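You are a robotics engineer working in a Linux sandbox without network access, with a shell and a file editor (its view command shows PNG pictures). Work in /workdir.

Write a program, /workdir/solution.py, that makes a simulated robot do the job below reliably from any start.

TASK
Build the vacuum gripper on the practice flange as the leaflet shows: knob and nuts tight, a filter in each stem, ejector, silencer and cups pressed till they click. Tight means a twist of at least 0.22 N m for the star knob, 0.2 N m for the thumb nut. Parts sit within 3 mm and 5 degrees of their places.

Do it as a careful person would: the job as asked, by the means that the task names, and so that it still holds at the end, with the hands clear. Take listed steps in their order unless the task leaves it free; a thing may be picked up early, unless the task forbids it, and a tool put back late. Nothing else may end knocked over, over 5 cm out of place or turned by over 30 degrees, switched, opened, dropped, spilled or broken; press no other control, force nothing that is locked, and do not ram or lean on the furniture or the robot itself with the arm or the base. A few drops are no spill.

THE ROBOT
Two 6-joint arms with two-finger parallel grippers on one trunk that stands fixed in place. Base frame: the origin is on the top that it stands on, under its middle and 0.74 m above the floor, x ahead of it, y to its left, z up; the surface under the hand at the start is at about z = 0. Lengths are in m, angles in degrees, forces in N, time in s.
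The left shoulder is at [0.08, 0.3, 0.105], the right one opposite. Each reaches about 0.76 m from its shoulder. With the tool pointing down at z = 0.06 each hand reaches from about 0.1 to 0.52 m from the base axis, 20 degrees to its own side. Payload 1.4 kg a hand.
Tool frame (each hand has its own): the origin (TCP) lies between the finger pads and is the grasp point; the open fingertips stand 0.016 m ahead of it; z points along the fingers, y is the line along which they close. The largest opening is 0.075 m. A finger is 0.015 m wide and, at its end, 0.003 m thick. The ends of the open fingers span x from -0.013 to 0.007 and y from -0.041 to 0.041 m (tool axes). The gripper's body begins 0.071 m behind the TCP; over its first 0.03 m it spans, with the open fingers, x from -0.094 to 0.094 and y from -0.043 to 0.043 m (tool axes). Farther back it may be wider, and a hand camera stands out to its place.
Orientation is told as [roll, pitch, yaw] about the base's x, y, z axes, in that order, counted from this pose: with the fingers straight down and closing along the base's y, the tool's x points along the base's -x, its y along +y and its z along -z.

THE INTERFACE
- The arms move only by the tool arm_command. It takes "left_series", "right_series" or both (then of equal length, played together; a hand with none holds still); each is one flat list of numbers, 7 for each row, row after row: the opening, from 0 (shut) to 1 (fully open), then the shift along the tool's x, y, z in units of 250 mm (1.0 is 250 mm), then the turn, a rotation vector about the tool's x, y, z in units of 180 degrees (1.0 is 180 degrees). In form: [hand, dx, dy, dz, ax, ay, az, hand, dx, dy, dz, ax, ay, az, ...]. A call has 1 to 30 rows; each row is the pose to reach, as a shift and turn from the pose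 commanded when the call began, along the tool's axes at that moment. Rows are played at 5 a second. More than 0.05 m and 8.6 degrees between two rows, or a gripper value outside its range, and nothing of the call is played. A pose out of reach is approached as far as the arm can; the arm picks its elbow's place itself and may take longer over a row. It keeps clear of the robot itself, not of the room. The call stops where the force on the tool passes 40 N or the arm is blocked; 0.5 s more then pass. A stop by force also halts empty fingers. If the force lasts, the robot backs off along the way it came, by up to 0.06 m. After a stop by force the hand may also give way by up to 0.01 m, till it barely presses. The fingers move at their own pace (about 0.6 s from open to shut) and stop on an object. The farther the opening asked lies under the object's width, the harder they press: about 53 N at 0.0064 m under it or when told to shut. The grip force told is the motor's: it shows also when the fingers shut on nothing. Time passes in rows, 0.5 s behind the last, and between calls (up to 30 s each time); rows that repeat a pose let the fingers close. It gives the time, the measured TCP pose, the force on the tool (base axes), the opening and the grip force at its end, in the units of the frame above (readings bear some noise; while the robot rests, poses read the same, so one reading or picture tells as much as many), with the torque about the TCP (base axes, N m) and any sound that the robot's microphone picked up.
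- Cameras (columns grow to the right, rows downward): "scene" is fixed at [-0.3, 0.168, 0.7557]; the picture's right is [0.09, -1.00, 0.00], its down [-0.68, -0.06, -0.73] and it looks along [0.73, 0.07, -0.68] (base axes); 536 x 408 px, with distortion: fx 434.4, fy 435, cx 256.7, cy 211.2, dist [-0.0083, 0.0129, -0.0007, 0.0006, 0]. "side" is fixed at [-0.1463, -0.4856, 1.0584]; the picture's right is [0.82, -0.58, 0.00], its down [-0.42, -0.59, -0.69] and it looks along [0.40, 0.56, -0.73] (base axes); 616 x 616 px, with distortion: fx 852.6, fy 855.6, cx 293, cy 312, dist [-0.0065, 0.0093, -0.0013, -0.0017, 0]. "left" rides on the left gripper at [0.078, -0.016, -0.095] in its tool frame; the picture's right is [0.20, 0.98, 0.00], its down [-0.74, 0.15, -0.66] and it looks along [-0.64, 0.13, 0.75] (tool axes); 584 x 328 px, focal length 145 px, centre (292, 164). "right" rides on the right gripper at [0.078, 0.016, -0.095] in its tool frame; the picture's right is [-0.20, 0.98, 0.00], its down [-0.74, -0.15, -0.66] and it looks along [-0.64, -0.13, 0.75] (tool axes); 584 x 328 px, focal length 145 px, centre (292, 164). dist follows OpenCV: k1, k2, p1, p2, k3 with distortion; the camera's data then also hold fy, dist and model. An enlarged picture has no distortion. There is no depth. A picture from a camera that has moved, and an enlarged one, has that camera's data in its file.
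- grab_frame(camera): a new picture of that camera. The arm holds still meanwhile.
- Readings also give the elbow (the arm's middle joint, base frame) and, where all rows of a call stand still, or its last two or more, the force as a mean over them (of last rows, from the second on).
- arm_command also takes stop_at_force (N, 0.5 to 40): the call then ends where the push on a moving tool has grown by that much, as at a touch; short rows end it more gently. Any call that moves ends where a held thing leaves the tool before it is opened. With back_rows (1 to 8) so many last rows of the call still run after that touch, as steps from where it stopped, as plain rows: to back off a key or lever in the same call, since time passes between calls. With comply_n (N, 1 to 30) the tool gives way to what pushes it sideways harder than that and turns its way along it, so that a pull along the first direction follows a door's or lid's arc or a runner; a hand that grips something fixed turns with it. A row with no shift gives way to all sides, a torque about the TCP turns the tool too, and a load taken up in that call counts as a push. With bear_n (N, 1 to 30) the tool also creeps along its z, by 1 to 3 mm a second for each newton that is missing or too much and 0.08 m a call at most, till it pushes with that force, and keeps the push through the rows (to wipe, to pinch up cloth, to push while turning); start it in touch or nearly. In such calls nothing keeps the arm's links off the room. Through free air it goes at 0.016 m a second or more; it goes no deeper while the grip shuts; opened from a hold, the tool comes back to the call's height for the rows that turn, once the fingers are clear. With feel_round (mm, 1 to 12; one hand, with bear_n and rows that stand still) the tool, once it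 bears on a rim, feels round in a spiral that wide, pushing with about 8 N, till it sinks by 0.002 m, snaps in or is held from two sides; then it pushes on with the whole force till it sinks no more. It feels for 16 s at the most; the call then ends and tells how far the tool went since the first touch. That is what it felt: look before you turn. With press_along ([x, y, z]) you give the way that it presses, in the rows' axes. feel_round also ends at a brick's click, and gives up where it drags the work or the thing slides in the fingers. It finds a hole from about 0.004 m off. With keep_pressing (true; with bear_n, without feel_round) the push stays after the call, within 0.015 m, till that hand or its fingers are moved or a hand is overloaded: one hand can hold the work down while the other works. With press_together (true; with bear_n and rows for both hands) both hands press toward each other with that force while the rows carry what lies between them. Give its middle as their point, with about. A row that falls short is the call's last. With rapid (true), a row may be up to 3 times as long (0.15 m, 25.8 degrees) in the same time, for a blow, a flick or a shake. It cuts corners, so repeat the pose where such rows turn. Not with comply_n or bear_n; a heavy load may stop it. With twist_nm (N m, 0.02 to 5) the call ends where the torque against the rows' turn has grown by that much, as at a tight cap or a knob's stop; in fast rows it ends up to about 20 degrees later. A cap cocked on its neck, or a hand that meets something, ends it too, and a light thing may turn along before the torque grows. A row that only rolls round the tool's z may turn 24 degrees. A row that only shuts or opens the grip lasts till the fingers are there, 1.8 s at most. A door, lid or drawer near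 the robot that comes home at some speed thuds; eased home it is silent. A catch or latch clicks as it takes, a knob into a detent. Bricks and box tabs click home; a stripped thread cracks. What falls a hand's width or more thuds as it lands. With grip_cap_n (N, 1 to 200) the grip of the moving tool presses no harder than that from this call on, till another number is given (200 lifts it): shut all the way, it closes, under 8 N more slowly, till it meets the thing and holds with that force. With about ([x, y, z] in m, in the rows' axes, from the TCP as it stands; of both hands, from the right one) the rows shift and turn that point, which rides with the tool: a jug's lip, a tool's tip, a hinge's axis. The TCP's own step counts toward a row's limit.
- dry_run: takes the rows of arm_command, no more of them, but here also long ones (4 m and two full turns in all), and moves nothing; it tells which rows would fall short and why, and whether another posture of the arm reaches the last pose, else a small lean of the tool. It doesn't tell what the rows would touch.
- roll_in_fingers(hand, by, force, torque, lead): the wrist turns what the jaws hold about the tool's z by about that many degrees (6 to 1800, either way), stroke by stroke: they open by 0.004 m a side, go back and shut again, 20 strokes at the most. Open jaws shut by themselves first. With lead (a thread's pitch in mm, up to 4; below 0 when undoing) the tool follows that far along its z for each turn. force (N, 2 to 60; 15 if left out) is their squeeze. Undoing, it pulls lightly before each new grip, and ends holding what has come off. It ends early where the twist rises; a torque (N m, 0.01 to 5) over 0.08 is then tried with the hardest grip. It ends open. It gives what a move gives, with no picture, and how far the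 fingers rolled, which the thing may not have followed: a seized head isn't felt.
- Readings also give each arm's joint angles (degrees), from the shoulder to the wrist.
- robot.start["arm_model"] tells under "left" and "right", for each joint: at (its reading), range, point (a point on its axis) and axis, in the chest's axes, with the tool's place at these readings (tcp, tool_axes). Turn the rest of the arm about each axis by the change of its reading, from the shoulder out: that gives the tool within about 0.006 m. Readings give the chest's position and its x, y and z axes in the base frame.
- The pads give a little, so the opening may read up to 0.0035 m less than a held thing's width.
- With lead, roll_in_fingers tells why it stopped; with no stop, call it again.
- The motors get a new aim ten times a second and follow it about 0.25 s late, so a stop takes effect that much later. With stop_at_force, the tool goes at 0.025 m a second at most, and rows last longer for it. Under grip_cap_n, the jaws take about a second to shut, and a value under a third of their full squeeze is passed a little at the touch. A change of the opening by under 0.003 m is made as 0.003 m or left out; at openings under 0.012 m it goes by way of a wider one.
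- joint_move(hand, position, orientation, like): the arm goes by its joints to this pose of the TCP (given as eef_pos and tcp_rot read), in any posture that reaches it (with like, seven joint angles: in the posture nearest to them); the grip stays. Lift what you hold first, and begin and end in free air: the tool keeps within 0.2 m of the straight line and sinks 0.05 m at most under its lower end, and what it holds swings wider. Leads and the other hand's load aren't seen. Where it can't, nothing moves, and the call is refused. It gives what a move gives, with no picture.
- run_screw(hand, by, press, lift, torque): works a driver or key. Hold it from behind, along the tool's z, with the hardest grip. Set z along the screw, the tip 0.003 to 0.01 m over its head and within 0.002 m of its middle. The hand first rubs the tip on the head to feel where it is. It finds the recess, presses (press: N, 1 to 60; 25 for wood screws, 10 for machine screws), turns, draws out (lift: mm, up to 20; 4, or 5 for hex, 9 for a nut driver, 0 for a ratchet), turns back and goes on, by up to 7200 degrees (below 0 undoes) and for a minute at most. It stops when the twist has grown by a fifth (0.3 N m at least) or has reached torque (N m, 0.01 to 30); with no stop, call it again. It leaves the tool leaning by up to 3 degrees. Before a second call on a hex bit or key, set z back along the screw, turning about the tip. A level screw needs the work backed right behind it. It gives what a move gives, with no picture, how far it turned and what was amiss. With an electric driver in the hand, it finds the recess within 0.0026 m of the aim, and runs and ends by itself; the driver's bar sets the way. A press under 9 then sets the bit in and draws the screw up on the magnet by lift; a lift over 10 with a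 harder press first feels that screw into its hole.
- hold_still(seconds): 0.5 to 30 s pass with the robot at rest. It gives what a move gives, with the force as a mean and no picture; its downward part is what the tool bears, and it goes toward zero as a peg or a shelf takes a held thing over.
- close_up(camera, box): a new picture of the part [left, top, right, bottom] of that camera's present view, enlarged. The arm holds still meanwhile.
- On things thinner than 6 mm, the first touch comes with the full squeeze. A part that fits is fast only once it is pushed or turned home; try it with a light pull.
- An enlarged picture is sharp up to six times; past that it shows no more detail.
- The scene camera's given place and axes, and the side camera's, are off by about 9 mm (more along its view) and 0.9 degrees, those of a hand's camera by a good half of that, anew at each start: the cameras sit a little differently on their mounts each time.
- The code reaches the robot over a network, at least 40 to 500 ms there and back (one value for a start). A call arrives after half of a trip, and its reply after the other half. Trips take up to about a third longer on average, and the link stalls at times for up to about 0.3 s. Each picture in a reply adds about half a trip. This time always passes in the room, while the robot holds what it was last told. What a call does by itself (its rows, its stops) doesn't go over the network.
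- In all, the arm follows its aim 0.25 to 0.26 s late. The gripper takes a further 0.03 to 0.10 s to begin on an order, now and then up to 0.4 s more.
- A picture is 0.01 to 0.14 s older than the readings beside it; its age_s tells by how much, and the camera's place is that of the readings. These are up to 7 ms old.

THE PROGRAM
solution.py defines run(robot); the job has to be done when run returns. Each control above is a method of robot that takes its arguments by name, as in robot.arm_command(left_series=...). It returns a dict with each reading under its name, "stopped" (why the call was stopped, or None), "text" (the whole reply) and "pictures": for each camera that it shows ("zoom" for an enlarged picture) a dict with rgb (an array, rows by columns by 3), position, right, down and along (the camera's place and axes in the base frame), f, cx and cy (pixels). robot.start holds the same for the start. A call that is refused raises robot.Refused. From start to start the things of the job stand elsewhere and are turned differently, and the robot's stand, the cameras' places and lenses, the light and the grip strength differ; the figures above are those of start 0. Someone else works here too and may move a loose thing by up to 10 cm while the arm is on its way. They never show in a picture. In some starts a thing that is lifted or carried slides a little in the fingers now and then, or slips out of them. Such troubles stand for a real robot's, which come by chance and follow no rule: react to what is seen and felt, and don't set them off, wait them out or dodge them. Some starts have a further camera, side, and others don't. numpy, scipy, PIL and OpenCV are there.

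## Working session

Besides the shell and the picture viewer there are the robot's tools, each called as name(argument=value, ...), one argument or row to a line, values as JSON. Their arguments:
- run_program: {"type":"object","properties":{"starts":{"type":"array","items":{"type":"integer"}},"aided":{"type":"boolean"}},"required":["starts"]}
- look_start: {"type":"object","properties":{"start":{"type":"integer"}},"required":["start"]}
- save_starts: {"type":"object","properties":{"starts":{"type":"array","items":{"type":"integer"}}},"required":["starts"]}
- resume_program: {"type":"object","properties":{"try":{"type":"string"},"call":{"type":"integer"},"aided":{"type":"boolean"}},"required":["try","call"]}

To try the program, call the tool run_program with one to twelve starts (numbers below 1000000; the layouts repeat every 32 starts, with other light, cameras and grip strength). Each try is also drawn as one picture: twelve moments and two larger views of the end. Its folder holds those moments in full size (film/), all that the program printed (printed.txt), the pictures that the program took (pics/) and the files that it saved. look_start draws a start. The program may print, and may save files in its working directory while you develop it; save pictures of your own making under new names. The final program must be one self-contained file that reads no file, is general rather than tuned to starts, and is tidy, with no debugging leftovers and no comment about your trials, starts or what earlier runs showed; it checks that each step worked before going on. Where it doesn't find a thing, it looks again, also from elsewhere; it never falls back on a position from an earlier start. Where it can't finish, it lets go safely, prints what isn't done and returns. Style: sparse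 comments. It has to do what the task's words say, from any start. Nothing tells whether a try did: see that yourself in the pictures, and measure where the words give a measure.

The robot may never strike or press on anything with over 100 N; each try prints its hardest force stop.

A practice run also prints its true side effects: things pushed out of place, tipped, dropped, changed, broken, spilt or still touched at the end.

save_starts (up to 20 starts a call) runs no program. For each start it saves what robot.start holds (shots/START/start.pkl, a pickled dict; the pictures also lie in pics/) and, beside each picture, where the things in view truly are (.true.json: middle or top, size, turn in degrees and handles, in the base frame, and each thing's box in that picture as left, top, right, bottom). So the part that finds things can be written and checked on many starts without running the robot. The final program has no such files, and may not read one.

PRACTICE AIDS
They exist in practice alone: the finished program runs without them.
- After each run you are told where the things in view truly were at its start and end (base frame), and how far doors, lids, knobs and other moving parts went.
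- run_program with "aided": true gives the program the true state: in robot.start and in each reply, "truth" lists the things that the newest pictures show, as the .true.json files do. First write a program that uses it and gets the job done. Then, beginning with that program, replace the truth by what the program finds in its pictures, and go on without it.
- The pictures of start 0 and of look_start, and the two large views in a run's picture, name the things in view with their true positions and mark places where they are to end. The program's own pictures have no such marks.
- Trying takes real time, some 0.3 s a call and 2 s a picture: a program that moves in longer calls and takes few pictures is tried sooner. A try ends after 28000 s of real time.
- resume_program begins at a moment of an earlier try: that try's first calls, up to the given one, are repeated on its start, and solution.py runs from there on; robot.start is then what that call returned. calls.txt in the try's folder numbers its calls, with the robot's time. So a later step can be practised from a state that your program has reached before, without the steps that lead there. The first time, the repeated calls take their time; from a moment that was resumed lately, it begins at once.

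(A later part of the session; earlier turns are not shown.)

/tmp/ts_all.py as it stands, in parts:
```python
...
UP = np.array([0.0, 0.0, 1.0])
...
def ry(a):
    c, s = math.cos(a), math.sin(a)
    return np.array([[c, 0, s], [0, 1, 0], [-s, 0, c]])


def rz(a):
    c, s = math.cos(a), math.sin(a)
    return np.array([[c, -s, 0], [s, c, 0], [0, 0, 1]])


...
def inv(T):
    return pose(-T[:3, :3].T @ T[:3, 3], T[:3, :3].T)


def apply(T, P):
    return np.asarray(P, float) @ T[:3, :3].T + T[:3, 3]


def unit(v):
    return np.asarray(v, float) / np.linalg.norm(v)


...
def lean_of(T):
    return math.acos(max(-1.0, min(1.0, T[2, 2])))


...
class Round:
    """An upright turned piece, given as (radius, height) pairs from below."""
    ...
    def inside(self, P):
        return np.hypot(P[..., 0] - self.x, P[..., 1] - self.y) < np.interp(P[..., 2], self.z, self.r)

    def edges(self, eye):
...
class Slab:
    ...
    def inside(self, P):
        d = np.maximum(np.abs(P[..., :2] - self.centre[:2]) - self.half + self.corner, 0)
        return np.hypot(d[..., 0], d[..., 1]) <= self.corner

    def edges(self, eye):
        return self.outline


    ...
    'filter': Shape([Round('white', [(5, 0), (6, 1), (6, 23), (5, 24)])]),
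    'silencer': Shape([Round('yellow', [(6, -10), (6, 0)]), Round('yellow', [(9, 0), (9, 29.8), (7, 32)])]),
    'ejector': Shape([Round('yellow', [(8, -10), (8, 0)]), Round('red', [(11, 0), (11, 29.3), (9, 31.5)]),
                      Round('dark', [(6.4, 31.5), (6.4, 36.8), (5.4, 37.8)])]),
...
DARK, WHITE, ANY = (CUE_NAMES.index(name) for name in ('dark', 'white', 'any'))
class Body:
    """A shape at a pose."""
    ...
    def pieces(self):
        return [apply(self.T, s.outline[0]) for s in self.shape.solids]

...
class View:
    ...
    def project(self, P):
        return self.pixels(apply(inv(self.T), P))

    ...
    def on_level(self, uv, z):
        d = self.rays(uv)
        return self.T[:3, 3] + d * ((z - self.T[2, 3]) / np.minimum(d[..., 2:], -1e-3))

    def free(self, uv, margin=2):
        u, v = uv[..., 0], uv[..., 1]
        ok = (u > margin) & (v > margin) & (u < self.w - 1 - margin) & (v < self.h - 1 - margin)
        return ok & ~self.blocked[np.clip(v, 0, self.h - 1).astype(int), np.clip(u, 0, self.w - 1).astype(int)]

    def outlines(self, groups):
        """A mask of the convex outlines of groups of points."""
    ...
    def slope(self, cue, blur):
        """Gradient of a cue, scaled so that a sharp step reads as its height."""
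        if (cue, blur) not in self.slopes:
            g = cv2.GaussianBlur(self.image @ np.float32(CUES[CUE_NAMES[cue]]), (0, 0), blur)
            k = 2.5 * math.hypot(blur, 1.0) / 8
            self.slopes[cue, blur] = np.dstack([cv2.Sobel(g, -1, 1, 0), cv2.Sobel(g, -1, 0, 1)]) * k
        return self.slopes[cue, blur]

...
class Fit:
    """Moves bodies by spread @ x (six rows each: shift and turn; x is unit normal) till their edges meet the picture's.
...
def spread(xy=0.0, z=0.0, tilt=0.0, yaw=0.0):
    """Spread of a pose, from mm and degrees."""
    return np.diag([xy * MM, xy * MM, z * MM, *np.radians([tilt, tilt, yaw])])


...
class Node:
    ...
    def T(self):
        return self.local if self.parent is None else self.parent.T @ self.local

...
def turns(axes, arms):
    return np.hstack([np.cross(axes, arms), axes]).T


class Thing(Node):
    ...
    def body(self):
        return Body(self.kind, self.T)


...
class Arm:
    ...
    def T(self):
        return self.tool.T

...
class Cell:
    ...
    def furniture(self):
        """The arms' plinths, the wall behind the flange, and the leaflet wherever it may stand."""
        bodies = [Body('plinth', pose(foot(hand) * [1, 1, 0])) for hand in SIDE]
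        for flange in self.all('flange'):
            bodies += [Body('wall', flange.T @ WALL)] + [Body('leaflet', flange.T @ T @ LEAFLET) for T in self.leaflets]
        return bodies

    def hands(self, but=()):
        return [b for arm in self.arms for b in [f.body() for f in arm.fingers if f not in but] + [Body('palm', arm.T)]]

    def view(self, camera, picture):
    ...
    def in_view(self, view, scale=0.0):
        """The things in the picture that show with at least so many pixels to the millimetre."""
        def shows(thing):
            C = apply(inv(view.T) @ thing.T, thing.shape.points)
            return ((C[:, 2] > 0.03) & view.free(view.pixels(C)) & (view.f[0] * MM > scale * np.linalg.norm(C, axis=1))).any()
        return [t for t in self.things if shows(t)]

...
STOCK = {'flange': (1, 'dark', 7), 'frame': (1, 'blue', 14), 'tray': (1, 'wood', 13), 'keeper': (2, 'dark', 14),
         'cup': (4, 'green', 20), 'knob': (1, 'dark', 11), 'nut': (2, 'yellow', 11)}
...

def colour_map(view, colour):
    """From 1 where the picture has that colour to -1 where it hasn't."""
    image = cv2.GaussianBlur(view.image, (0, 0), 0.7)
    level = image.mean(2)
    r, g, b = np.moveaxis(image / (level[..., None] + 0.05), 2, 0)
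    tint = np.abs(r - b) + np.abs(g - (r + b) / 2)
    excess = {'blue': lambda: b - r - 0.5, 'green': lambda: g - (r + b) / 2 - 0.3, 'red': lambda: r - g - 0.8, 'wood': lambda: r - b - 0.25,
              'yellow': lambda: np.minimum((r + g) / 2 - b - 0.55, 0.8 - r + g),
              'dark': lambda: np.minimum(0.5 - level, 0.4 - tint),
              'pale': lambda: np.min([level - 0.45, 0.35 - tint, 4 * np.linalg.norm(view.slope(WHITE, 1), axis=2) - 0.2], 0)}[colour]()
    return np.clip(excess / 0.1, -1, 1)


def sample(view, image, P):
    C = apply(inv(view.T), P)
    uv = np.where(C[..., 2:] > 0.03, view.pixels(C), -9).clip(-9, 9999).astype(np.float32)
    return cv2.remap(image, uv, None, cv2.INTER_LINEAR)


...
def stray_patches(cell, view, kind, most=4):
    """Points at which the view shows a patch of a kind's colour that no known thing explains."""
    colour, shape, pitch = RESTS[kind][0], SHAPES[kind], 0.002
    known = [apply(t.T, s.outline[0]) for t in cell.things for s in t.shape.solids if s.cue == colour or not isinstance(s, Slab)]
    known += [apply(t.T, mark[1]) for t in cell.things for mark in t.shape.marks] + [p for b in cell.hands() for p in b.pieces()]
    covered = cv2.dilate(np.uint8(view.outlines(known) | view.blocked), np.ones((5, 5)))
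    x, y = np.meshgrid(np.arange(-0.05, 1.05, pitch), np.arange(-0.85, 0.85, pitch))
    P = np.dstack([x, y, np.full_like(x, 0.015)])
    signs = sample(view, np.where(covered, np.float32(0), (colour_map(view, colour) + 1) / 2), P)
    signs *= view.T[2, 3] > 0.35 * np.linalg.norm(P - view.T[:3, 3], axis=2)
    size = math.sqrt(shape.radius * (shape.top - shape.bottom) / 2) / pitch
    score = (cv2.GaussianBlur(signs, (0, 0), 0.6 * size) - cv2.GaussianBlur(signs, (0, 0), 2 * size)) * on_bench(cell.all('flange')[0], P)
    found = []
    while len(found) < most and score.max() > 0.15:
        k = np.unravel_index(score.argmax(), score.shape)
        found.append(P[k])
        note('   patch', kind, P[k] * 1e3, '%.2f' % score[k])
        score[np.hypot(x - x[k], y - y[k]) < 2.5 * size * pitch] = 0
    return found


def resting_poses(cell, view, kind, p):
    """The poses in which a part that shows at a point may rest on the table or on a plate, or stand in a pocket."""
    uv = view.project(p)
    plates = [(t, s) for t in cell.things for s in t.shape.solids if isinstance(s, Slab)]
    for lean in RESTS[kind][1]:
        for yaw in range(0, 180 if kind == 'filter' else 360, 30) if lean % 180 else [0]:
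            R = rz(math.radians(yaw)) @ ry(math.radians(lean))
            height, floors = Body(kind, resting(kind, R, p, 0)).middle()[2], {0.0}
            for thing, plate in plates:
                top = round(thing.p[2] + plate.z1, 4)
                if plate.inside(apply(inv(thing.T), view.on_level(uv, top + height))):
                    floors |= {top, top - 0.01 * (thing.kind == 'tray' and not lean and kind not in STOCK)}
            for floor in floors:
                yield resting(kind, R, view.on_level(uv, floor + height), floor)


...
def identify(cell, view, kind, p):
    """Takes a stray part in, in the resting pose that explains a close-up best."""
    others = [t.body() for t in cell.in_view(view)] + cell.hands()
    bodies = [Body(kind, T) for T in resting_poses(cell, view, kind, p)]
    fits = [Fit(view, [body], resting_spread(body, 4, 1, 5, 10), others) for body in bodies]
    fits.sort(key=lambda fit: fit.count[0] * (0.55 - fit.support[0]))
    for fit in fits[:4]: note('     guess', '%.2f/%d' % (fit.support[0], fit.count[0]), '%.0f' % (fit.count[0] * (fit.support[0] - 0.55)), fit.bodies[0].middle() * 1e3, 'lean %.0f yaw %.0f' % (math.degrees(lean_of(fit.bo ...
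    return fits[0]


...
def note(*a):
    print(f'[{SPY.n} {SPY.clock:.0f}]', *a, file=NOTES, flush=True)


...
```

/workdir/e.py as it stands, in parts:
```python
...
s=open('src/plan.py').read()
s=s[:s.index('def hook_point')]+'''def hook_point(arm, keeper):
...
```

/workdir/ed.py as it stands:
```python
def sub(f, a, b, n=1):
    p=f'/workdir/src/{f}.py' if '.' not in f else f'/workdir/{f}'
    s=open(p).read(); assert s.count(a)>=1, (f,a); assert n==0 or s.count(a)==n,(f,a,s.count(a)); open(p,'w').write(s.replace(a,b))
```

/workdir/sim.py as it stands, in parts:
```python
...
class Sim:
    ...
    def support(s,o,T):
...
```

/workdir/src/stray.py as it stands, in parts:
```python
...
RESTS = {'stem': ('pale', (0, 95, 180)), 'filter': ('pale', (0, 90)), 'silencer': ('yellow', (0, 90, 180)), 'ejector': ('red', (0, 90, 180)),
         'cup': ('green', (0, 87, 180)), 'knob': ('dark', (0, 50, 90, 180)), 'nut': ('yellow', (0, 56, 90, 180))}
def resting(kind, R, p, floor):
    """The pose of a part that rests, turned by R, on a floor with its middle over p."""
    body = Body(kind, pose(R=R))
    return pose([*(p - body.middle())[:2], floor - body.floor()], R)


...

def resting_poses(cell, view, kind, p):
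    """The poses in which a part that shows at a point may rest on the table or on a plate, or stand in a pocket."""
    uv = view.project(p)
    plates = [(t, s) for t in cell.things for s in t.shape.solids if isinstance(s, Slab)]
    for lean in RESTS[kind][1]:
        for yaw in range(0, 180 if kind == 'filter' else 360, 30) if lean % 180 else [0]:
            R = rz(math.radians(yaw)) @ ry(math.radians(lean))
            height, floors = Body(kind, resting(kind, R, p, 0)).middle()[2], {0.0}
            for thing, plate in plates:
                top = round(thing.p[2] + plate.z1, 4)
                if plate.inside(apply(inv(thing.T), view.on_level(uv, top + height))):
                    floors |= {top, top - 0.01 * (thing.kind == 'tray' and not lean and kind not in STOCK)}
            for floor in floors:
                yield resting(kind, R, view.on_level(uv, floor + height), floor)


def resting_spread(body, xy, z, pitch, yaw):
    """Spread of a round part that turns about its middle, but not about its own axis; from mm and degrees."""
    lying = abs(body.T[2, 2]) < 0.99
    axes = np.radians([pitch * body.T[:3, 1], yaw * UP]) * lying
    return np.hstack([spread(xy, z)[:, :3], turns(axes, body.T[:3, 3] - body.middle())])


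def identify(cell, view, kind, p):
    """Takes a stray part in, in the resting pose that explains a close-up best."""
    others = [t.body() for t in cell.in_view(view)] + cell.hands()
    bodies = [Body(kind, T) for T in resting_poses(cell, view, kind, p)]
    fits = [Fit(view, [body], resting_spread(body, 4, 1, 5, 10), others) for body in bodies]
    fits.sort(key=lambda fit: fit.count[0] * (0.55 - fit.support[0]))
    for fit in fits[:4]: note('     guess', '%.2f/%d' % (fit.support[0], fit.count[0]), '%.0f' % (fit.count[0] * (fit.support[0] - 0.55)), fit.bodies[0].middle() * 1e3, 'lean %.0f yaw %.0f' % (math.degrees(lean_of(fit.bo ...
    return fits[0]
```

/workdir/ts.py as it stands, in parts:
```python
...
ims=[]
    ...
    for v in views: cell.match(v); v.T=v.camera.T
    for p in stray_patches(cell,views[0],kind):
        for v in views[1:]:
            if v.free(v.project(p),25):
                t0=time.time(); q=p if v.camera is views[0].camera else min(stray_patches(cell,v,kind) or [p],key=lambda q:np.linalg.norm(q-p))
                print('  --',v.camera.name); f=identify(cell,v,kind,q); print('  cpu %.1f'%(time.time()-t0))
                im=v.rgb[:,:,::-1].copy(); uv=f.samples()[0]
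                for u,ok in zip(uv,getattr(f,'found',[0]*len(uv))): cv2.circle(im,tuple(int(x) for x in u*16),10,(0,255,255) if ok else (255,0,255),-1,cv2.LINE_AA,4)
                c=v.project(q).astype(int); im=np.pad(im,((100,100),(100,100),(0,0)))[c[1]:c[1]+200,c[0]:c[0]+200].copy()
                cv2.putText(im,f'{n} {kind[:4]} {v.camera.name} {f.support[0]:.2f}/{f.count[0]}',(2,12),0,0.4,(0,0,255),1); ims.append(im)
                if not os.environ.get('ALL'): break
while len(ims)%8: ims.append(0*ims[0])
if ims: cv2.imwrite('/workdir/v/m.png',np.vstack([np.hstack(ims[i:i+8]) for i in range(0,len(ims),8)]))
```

View /workdir/v/p.png

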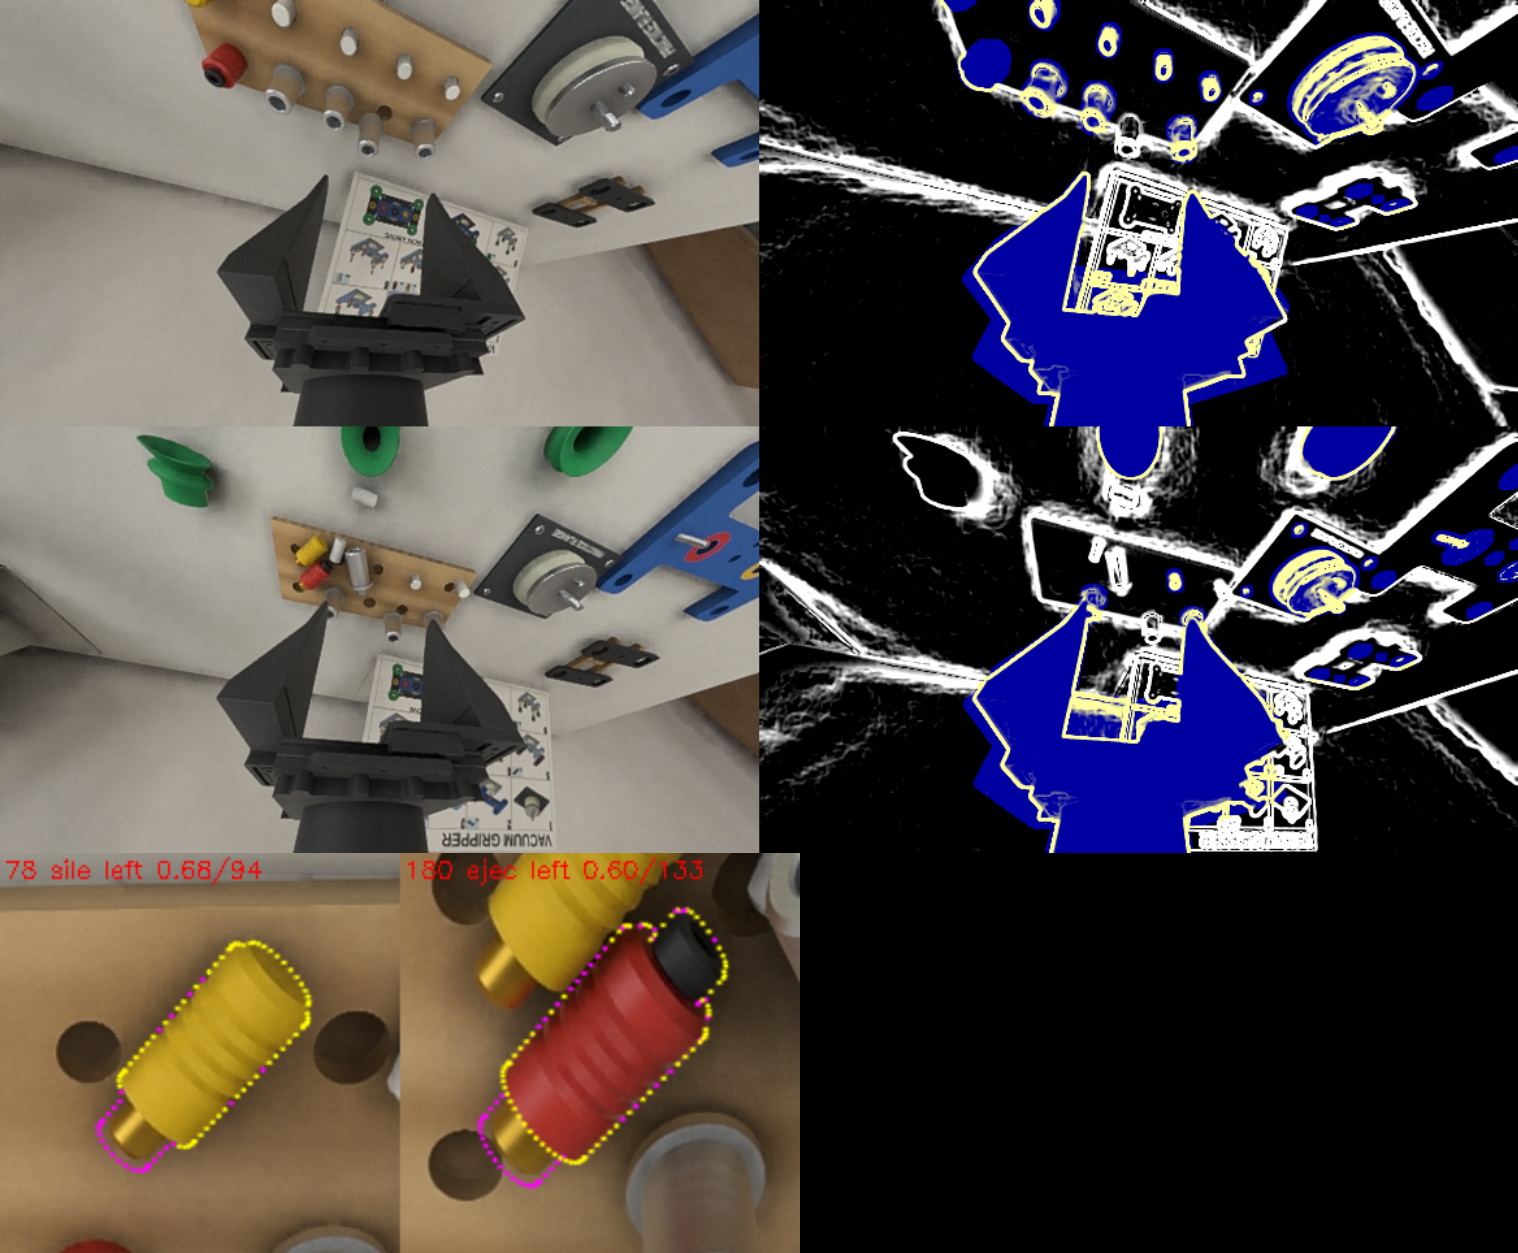

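```bash
cd /workdir; python3 - <<'EOF'
from ed import sub
sub('shapes', """Round('yellow', [(6, -10), (6, 0)])""", """Round('yellow', [(4.3, -10), (5, -9.2), (5, 0)])""")
sub('shapes', """Round('yellow', [(8, -10), (8, 0)])""", """Round('yellow', [(5.3, -10), (6, -9.2), (6, 0)])""")
sub('find', """              'dark': lambda: np.minimum(0.5 - level, 0.4 - tint),
              'pale': lambda: np.min([level - 0.45, 0.35 - tint, 4 * np.linalg.norm(view.slope(WHITE, 1), axis=2) - 0.2], 0)}[colour]()""",
"""              'dark': lambda: np.minimum(0.5 - level, 0.4 - tint),
              'pale': lambda: np.minimum(grown(np.minimum(level - 0.45, 0.35 - tint), 3), 8 * grown(sharpness(view), 1) - 0.2)}[colour]()""")
sub('find', """def colour_map(view, colour):
    \"\"\"From 1 where the picture has that colour to -1 where it hasn't.\"\"\"""", """def grown(image, by):
    return cv2.dilate(np.float32(image), np.ones((2 * by + 1,) * 2))


def sharpness(view):
    \"\"\"High at edges, but not in soft shadows.\"\"\"
    return np.linalg.norm(view.slope(WHITE, 1), axis=2) - 0.5 * np.linalg.norm(view.slope(WHITE, 3), axis=2)


def colour_map(view, colour):
    \"\"\"From 1 where the picture has that colour to -1 where it hasn't. Pale things stand out only by their edges.\"\"\"""")
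sub('stray', """    known = [apply(t.T, s.outline[0]) for t in cell.things for s in t.shape.solids if s.cue == colour or not isinstance(s, Slab)]
    known += [apply(t.T, mark[1]) for t in cell.things for mark in t.shape.marks] + [p for b in cell.hands() for p in b.pieces()]
    covered = cv2.dilate(np.uint8(view.outlines(known) | view.blocked), np.ones((5, 5)))
    x, y = np.meshgrid(np.arange(-0.05, 1.05, pitch), np.arange(-0.85, 0.85, pitch))
    P = np.dstack([x, y, np.full_like(x, 0.015)])
    signs = sample(view, np.where(covered, np.float32(0), (colour_map(view, colour) + 1) / 2), P)
    signs *= view.T[2, 3] > 0.35 * np.linalg.norm(P - view.T[:3, 3], axis=2)
""", """    solids = [(apply(t.T, s.outline[0]), isinstance(s, Slab) and s.cue != colour) for t in cell.things for s in t.shape.solids]
    known = [points for points, floor in solids if not floor] + [apply(t.T, mark[1]) for t in cell.things for mark in t.shape.marks]
    known += [p for b in cell.hands() + cell.furniture() if b.kind != 'wall' for p in b.pieces()]
    x, y = np.meshgrid(np.arange(-0.05, 1.05, pitch), np.arange(-0.85, 0.85, pitch))
    P = np.dstack([x, y, np.full_like(x, 0.015)])
    signs, covered, floors = (sample(view, cv2.GaussianBlur(np.float32(image), (0, 0), 1), P) for image in (
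        (colour_map(view, colour) + 1) / 2, view.outlines(known) | view.blocked, view.outlines([points for points, floor in solids if floor])))
    signs *= (1 - grown(covered, 1)) * (1 - (colour == 'pale') * grown(floors, 1) * grown(1 - floors, 1))
    signs *= view.T[2, 3] > 0.35 * np.linalg.norm(P - view.T[:3, 3], axis=2)
""")
sub('stray', "score.max() > 0.15", "score.max() > 0.08")
sub('stray', """            for floor in floors:
""", """            for floor in floors:
""")
sub('ts.py', """    for p in stray_patches(cell,views[0],kind):
        for v in views[1:]:
            if v.free(v.project(p),25):
                t0=time.time(); q=p if v.camera is views[0].camera else min(stray_patches(cell,v,kind) or [p],key=lambda q:np.linalg.norm(q-p))
                print('  --',v.camera.name); f=identify(cell,v,kind,q); print('  cpu %.1f'%(time.time()-t0))""",
"""    for v in views[1:]:
        print('      --',v.camera.name)
        for q in stray_patches(cell,v,kind):
            if True:
                f=identify(cell,v,kind,q)""")
sub('ts.py', """                if not os.environ.get('ALL'): break
""", "")
sub('stray', "for fit in fits[:4]:", "for fit in fits[:2]:")
EOF
rm -f v/*.png; python3 ts.py 045_start76 37 57 78 98 119 180 200 220 283 2>&1 | grep -v "  look\|guess" | cut -c1-190 | sed 's/\[[0-9]* 0\] *patch [a-z]*//' | tr '\n' ' ' | sed 's/=====/\n/g; s/  */ /g'
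```

```text
 37 stem [([449.0, 118.0, 29.0], 0), ([420.0, 65.0, 37.0], 0), ([387.0, 45.0, 29.0], 0), ([356.0, 8.0, 29.0], 0)] -- left [456. 46. 15.] 0.38 [414. 68. 15.] 0.20 -- side -- scene [508. 188. 15.] 0.30 [476. 62. 15.] 0.28 [314. 142. 15.] 0.24 [428. 68. 15.] 0.23 
 57 filter [([411.0, 150.0, 16.0], 0), ([380.0, 114.0, 16.0], 0), ([349.0, 77.0, 16.0], 0), ([324.0, 55.0, 18.0], 90)] -- left [320. 64. 15.] 0.31 [332. 44. 15.] 0.18 [316. -58. 15.] 0.12 -- side [324. 68. 15.] 0.15 -- scene [420. 64. 15.] 0.34 [322. 64. 15.] 0.32 [434. -82. 15.] 0.28 [428. -26. 15.] 0.24 
 78 silencer [] -- left [300. 22. 15.] 0.61 -- side [298. 42. 15.] 0.29 -- scene [306. 22. 15.] 0.67 
 98 filter [([411.0, 163.0, 24.0], 0), ([380.0, 114.0, 16.0], 0), ([349.0, 77.0, 16.0], 0), ([324.0, 55.0, 18.0], 90)] -- left [444. 42. 15.] 0.48 [402. 270. 15.] 0.33 [416. 164. 15.] 0.32 [416. 54. 15.] 0.30 -- side [426. 292. 15.] 0.31 [398. 266. 15.] 0.30 [406. 160. 15.] 0.15 [326. 70. 15.] 0.15 -- scene [428. 70. 15.] 0.47 [322. 62. 15.] 0.30 [470. 64. 15.] 0.30 [408. 162. 15.] 0.29 
 119 stem [([449.0, 118.0, 29.0], 0), ([420.0, 65.0, 37.0], 0), ([335.0, 54.0, 29.0], 75), ([356.0, 8.0, 29.0], 0)] -- left [462. 54. 15.] 0.36 [358. 48. 15.] 0.22 [418. 70. 15.] 0.19 [418. 164. 15.] 0.12 -- side [324. 68. 15.] 0.23 [412. 166. 15.] 0.09 -- scene [332. 52. 15.] 0.37 [494. 162. 15.] 0.28 [310. 144. 15.] 0.26 [428. 68. 15.] 0.25 
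 180 ejector [] -- left [324. 4. 15.] 0.58 -- side -- scene [330. 6. 15.] 0.55 
 200 filter [([411.0, 163.0, 24.0], 0), ([380.0, 114.0, 16.0], 0), ([281.0, 97.0, 6.0], 90), ([308.0, 48.0, 18.0], 89)] -- left [318. 62. 15.] 0.41 [364. 44. 15.] 0.40 [422. 164. 15.] 0.28 [284. 92. 15.] 0.22 -- side [268. 82. 15.] 0.30 [318. 66. 15.] 0.28 [336. 78. 15.] 0.26 [358. 76. 15.] 0.19 -- scene [428. 70. 15.] 0.51 [376. 52. 15.] 0.46 [318. 60. 15.] 0.36 [466. 58. 15.] 0.34 
 220 stem [([518.0, 61.0, 13.0], 95), ([420.0, 66.0, 37.0], 0), ([338.0, 59.0, 25.0], 95), ([356.0, 8.0, 29.0], 0)] -- left [510. 66. 15.] 0.45 [446. 40. 15.] 0.30 [416. 164. 15.] 0.16 [410. 70. 15.] 0.11 -- side [342. 78. 15.] 0.14 -- scene [570. 220. 15.] 0.29 [336. 200. 15.] 0.28 [524. 68. 15.] 0.27 [370. 50. 15.] 0.25 
 283 filter [([410.0, 163.0, 24.0], 0), ([363.0, 124.0, 18.0], 91), ([281.0, 97.0, 6.0], 90), ([308.0, 49.0, 18.0], 89)] -- left [362. 44. 15.] 0.42 [318. 62. 15.] 0.35 [418. 54. 15.] 0.33 [428. 74. 15.] 0.31 -- side [268. 82. 15.] 0.29 [342. 78. 15.] 0.28 [318. 66. 15.] 0.28 [396. 262. 15.] 0.26 -- scene [428. 70. 15.] 0.47 [376. 50. 15.] 0.46 [488. 62. 15.] 0.37 [320. 62. 15.] 0.36 
```

View /workdir/v/m.png

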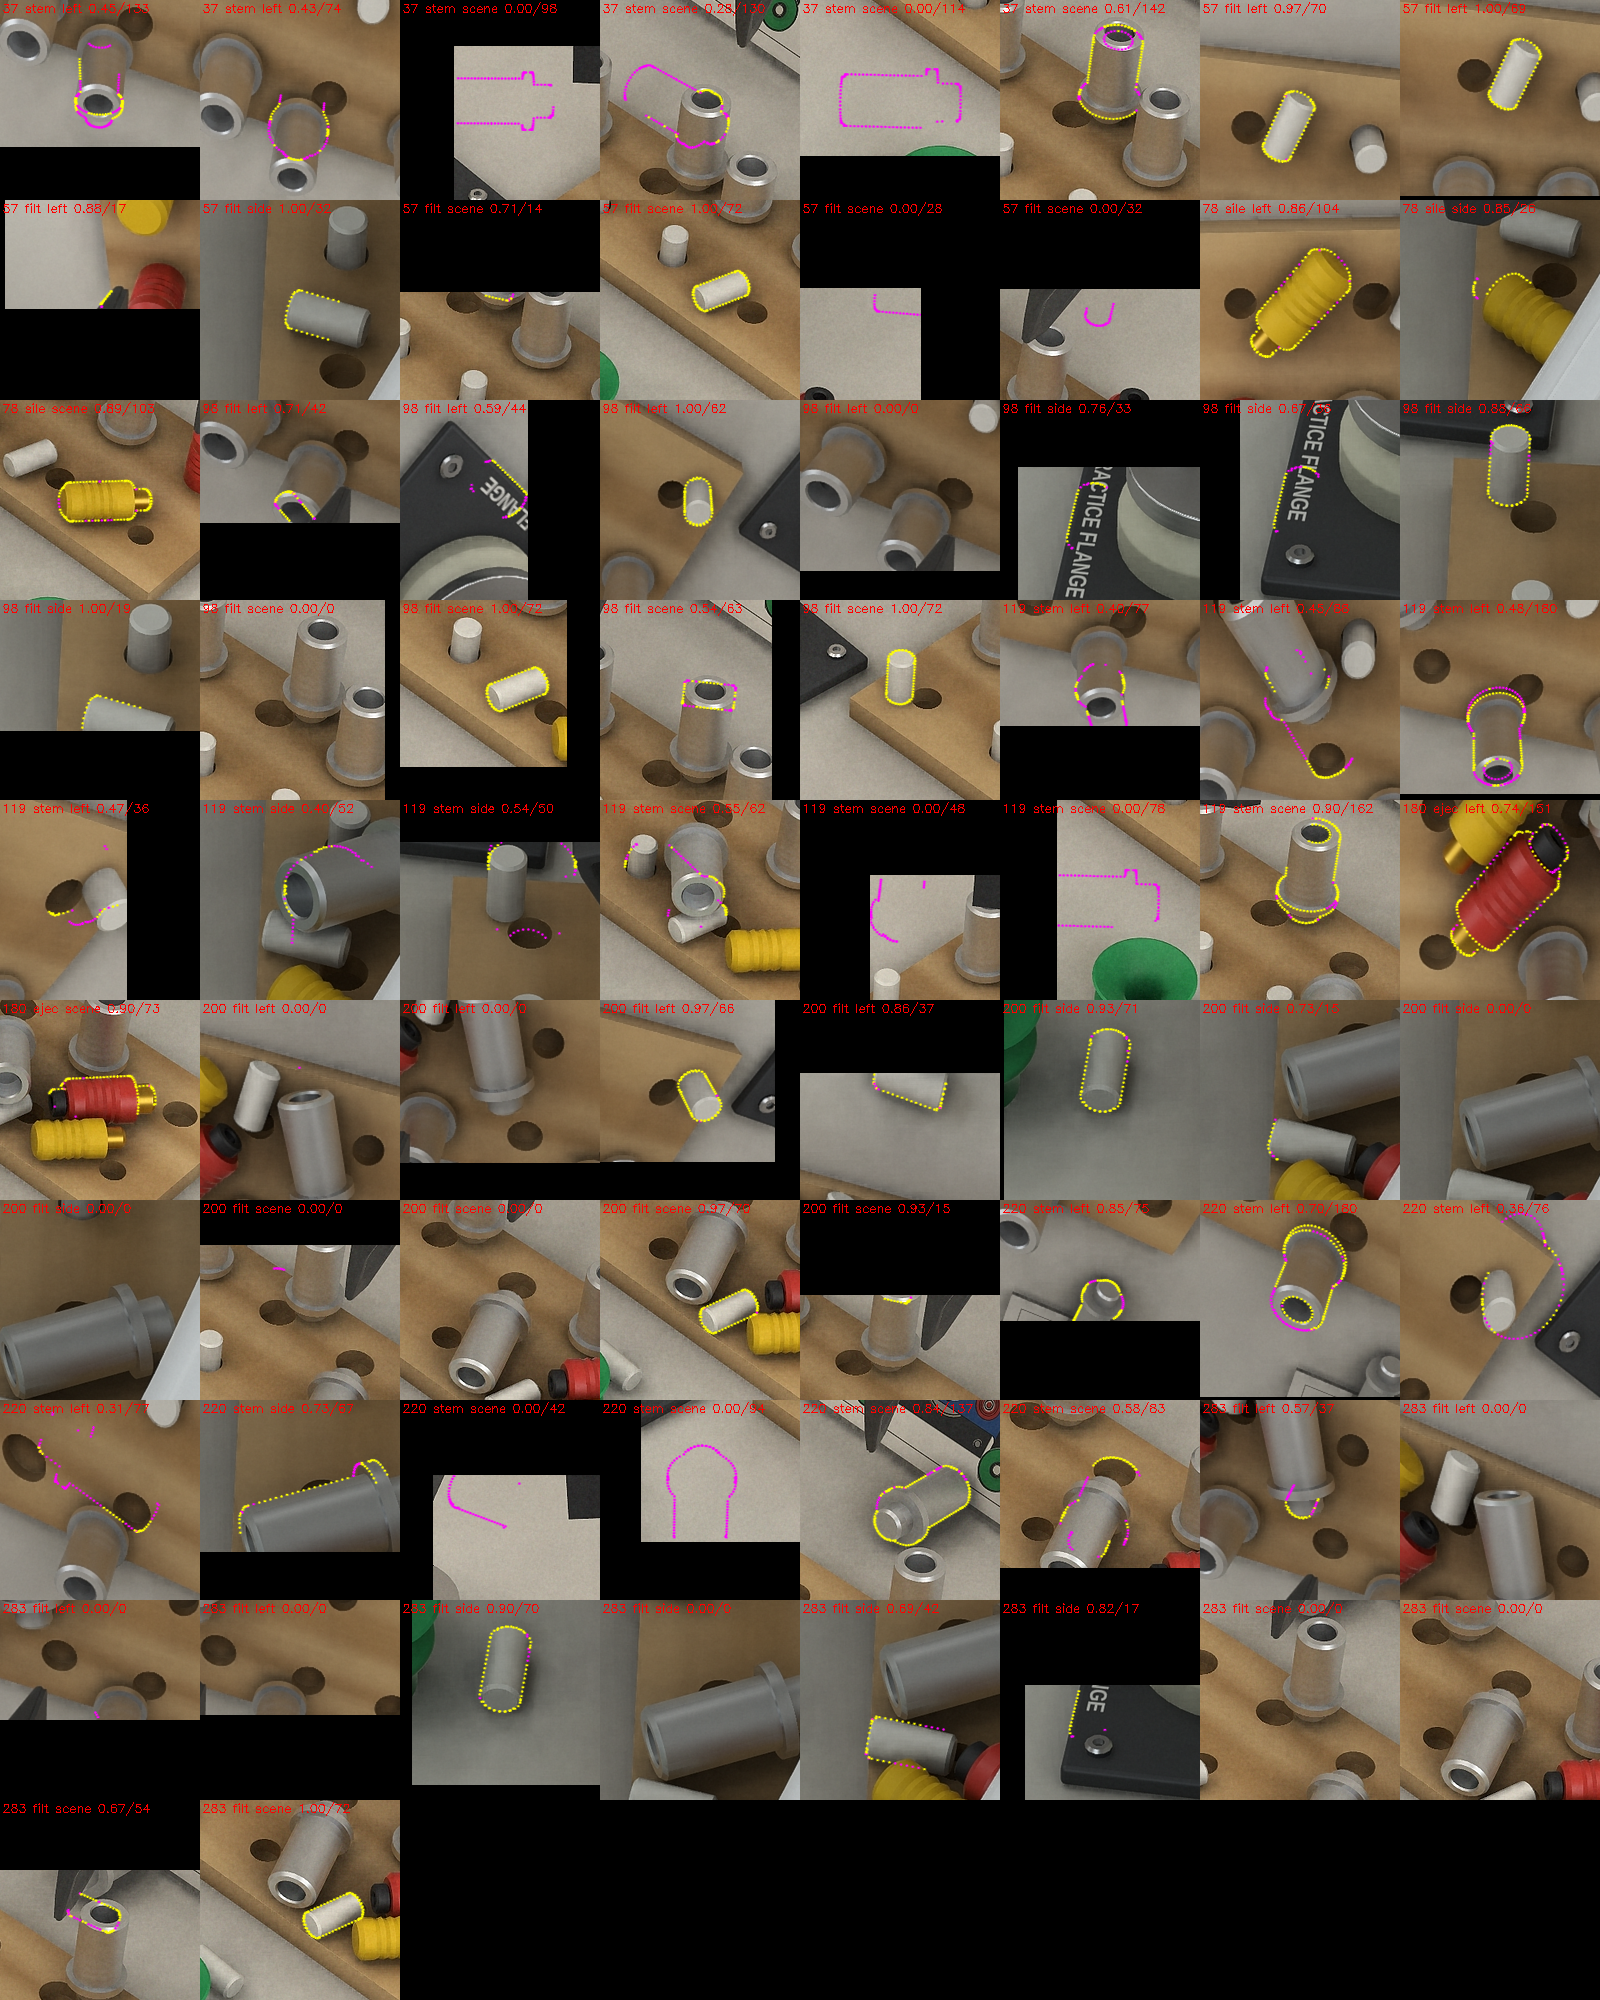

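```bash
cd /workdir; python3 - <<'EOF'
from ed import sub
sub('find', """    \"\"\"High at edges, but not in soft shadows.\"\"\"
    return np.linalg.norm(view.slope(WHITE, 1), axis=2) - 0.5 * np.linalg.norm(view.slope(WHITE, 3), axis=2)""",
"""    \"\"\"Above 0 at edges, but not in soft shadows or in the picture's grain.\"\"\"
    fine, coarse = (np.linalg.norm(view.slope(WHITE, blur), axis=2) for blur in (1, 3))
    return fine - 0.5 * coarse - 0.012 - 2 * np.percentile(fine, 35)""")
sub('find', "8 * grown(sharpness(view), 1) - 0.2)", "8 * grown(sharpness(view), 1))")
s=open('src/stray.py').read()
s=s[:s.index('def resting_poses')]+'''def resting_poses(cell, view, kind, p):
    """The poses in which a part that shows at a point may rest on the table or on a plate, or stand in a pocket."""
    uv = view.project(p)
    plates = [(t, s, round(t.p[2] + s.z1, 3)) for t in cell.things for s in t.shape.solids if isinstance(s, Slab)]
    for lean, floor in itertools.product(np.radians(RESTS[kind][1]), {0} | {top for *_, top in plates}):
        middle = view.on_level(uv, floor + Body(kind, resting(kind, ry(lean), p, 0)).middle()[2])
        top, under = max([(0, '')] + [(top, t.kind) for t, s, top in plates if s.inside(apply(inv(t.T), middle))])
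        if top == floor:
            for yaw in np.radians(np.arange(0, 360, 30)) if 0 < lean < 3 else [0]:
                yield resting(kind, rz(yaw) @ ry(lean), middle, floor)
            if under == 'tray' and not lean and kind not in STOCK:
                yield resting(kind, np.eye(3), middle, floor - 0.01)


def resting_spread(body, xy, z, pitch, yaw):
    """Spread of a round part that turns about its middle, but not about its own axis; from mm and degrees."""
    lying = abs(body.T[2, 2]) < 0.99
    axes = np.radians([pitch * unit(np.cross(UP, body.T[:3, 2] + [1e-6, 0, 0])), yaw * UP]) * lying
    return np.hstack([spread(xy, z * (0.3 + 0.7 * lying))[:, :3], turns(axes, body.T[:3, 3] - body.middle())])


def identify(cell, view, kind, p):
    """The fit of the resting pose that best explains what a close-up shows near a point."""
    others, best = [t.body() for t in cell.in_view(view)] + cell.hands(), []
    for reach in (10, 4):
        bodies = [Body(kind, T) for T in [*resting_poses(cell, view, kind, p), *(fit.bodies[0].T for fit in best)]]
        fits = [Fit(view, [body], resting_spread(body, reach, 2, 6, 10), others) for body in bodies]
        best = sorted((fit for fit in fits if fit.count[0] > 30), key=lambda fit: fit.count[0] * (0.05 * reach - fit.support[0] + 0.7 - 0.09 * reach))[:3]
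        if not best:
            return None
        p = best[0].bodies[0].middle()
    for fit in best: note('     guess', '%.2f/%d' % (fit.support[0], fit.count[0]), '%.0f' % (fit.count[0] * (fit.support[0] - 0.55)), fit.bodies[0].middle() * 1e3, 'lean %.0f yaw %.0f' % (math.degrees(lean_of(fit.bodies[0].T)), math.degrees(math.atan2(*fit.bodies[0].T[1::-1, 2]))))
    return best[0]
'''
s=s.replace("for reach in (10, 4):","for reach, bar in ((10, 0.3), (4, 0.55)):").replace("(0.05 * reach - fit.support[0] + 0.7 - 0.09 * reach)","(bar - fit.support[0])")
open('src/stray.py','w').write(s)
sub('ts.py', """                f=identify(cell,v,kind,q)""", """                f=identify(cell,v,kind,q)
                if f is None or f.support[0]<0.6 or f.count[0]<45: continue
                q=f.bodies[0].middle()""")
sub('ts.py', """1); ims.append(im)""", """1); cv2.putText(im,'%.0f %.0f %.0f L%.0f'%(*q*1e3,np.degrees(lean_of(f.bodies[0].T))),(2,195),0,0.45,(255,0,0),1); ims.append(im)""")
EOF
rm -f v/*.png; time python3 ts.py 045_start76 2>&1 | grep "=====" | cut -c1-190
```

```text
===== 37 stem [([449.0, 118.0, 29.0], 0), ([420.0, 65.0, 37.0], 0), ([387.0, 45.0, 29.0], 0), ([356.0, 8.0, 29.0], 0)]
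===== 57 filter [([411.0, 150.0, 16.0], 0), ([380.0, 114.0, 16.0], 0), ([349.0, 77.0, 16.0], 0), ([324.0, 55.0, 18.0], 90)]
===== 78 silencer []
===== 98 filter [([411.0, 163.0, 24.0], 0), ([380.0, 114.0, 16.0], 0), ([349.0, 77.0, 16.0], 0), ([324.0, 55.0, 18.0], 90)]
===== 119 stem [([449.0, 118.0, 29.0], 0), ([420.0, 65.0, 37.0], 0), ([335.0, 54.0, 29.0], 75), ([356.0, 8.0, 29.0], 0)]
===== 139 cup [([320.0, 266.0, 18.0], 0), ([249.0, 122.0, 18.0], 0), ([196.0, -37.0, 20.0], 90), ([58.0, 72.0, 18.0], 0)]
===== 159 nut []
===== 180 ejector []
===== 200 filter [([411.0, 163.0, 24.0], 0), ([380.0, 114.0, 16.0], 0), ([281.0, 97.0, 6.0], 90), ([308.0, 48.0, 18.0], 89)]
===== 220 stem [([518.0, 61.0, 13.0], 95), ([420.0, 66.0, 37.0], 0), ([338.0, 59.0, 25.0], 95), ([356.0, 8.0, 29.0], 0)]
===== 240 knob [([287.0, 275.0, 8.0], 180)]
===== 261 cup [([259.0, 389.0, 20.0], 90), ([249.0, 122.0, 18.0], 0), ([196.0, -37.0, 20.0], 90), ([58.0, 72.0, 18.0], 0)]
real	0m47.951s
user	0m54.186s
sys	0m1.187s
```

View /workdir/v/m.png

```text
The path /workdir/v/m.png does not exist. Please provide a valid path.
```

```bash
cd /workdir; python3 ts.py 045_start76 261 2>&1 | tail -5 | cut -c1-200
```

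```text
cv2.error: OpenCV(4.12.0) :-1: error: (-5:Bad argument) in function 'putText'
> Overload resolution failed:
>  - Layout of the output array img is incompatible with cv::Mat
>  - Expected Ptr<cv::UMat> for argument 'img'
```

```bash
cd /workdir; python3 - <<'EOF'
from ed import sub
sub('ts.py', "c=v.project(q).astype(int);", "c=np.clip(v.project(q),0,[v.w,v.h]).astype(int);")
EOF
rm -f v/*.png; time python3 ts.py 045_start76 2>&1 | tail -1 | cut -c1-190
```

```text
[304 0]      guess 1.00/33 15 [134.59  49.23  10.88] lean 54 yaw 173
real	1m4.770s
user	1m12.607s
sys	0m1.437s
```

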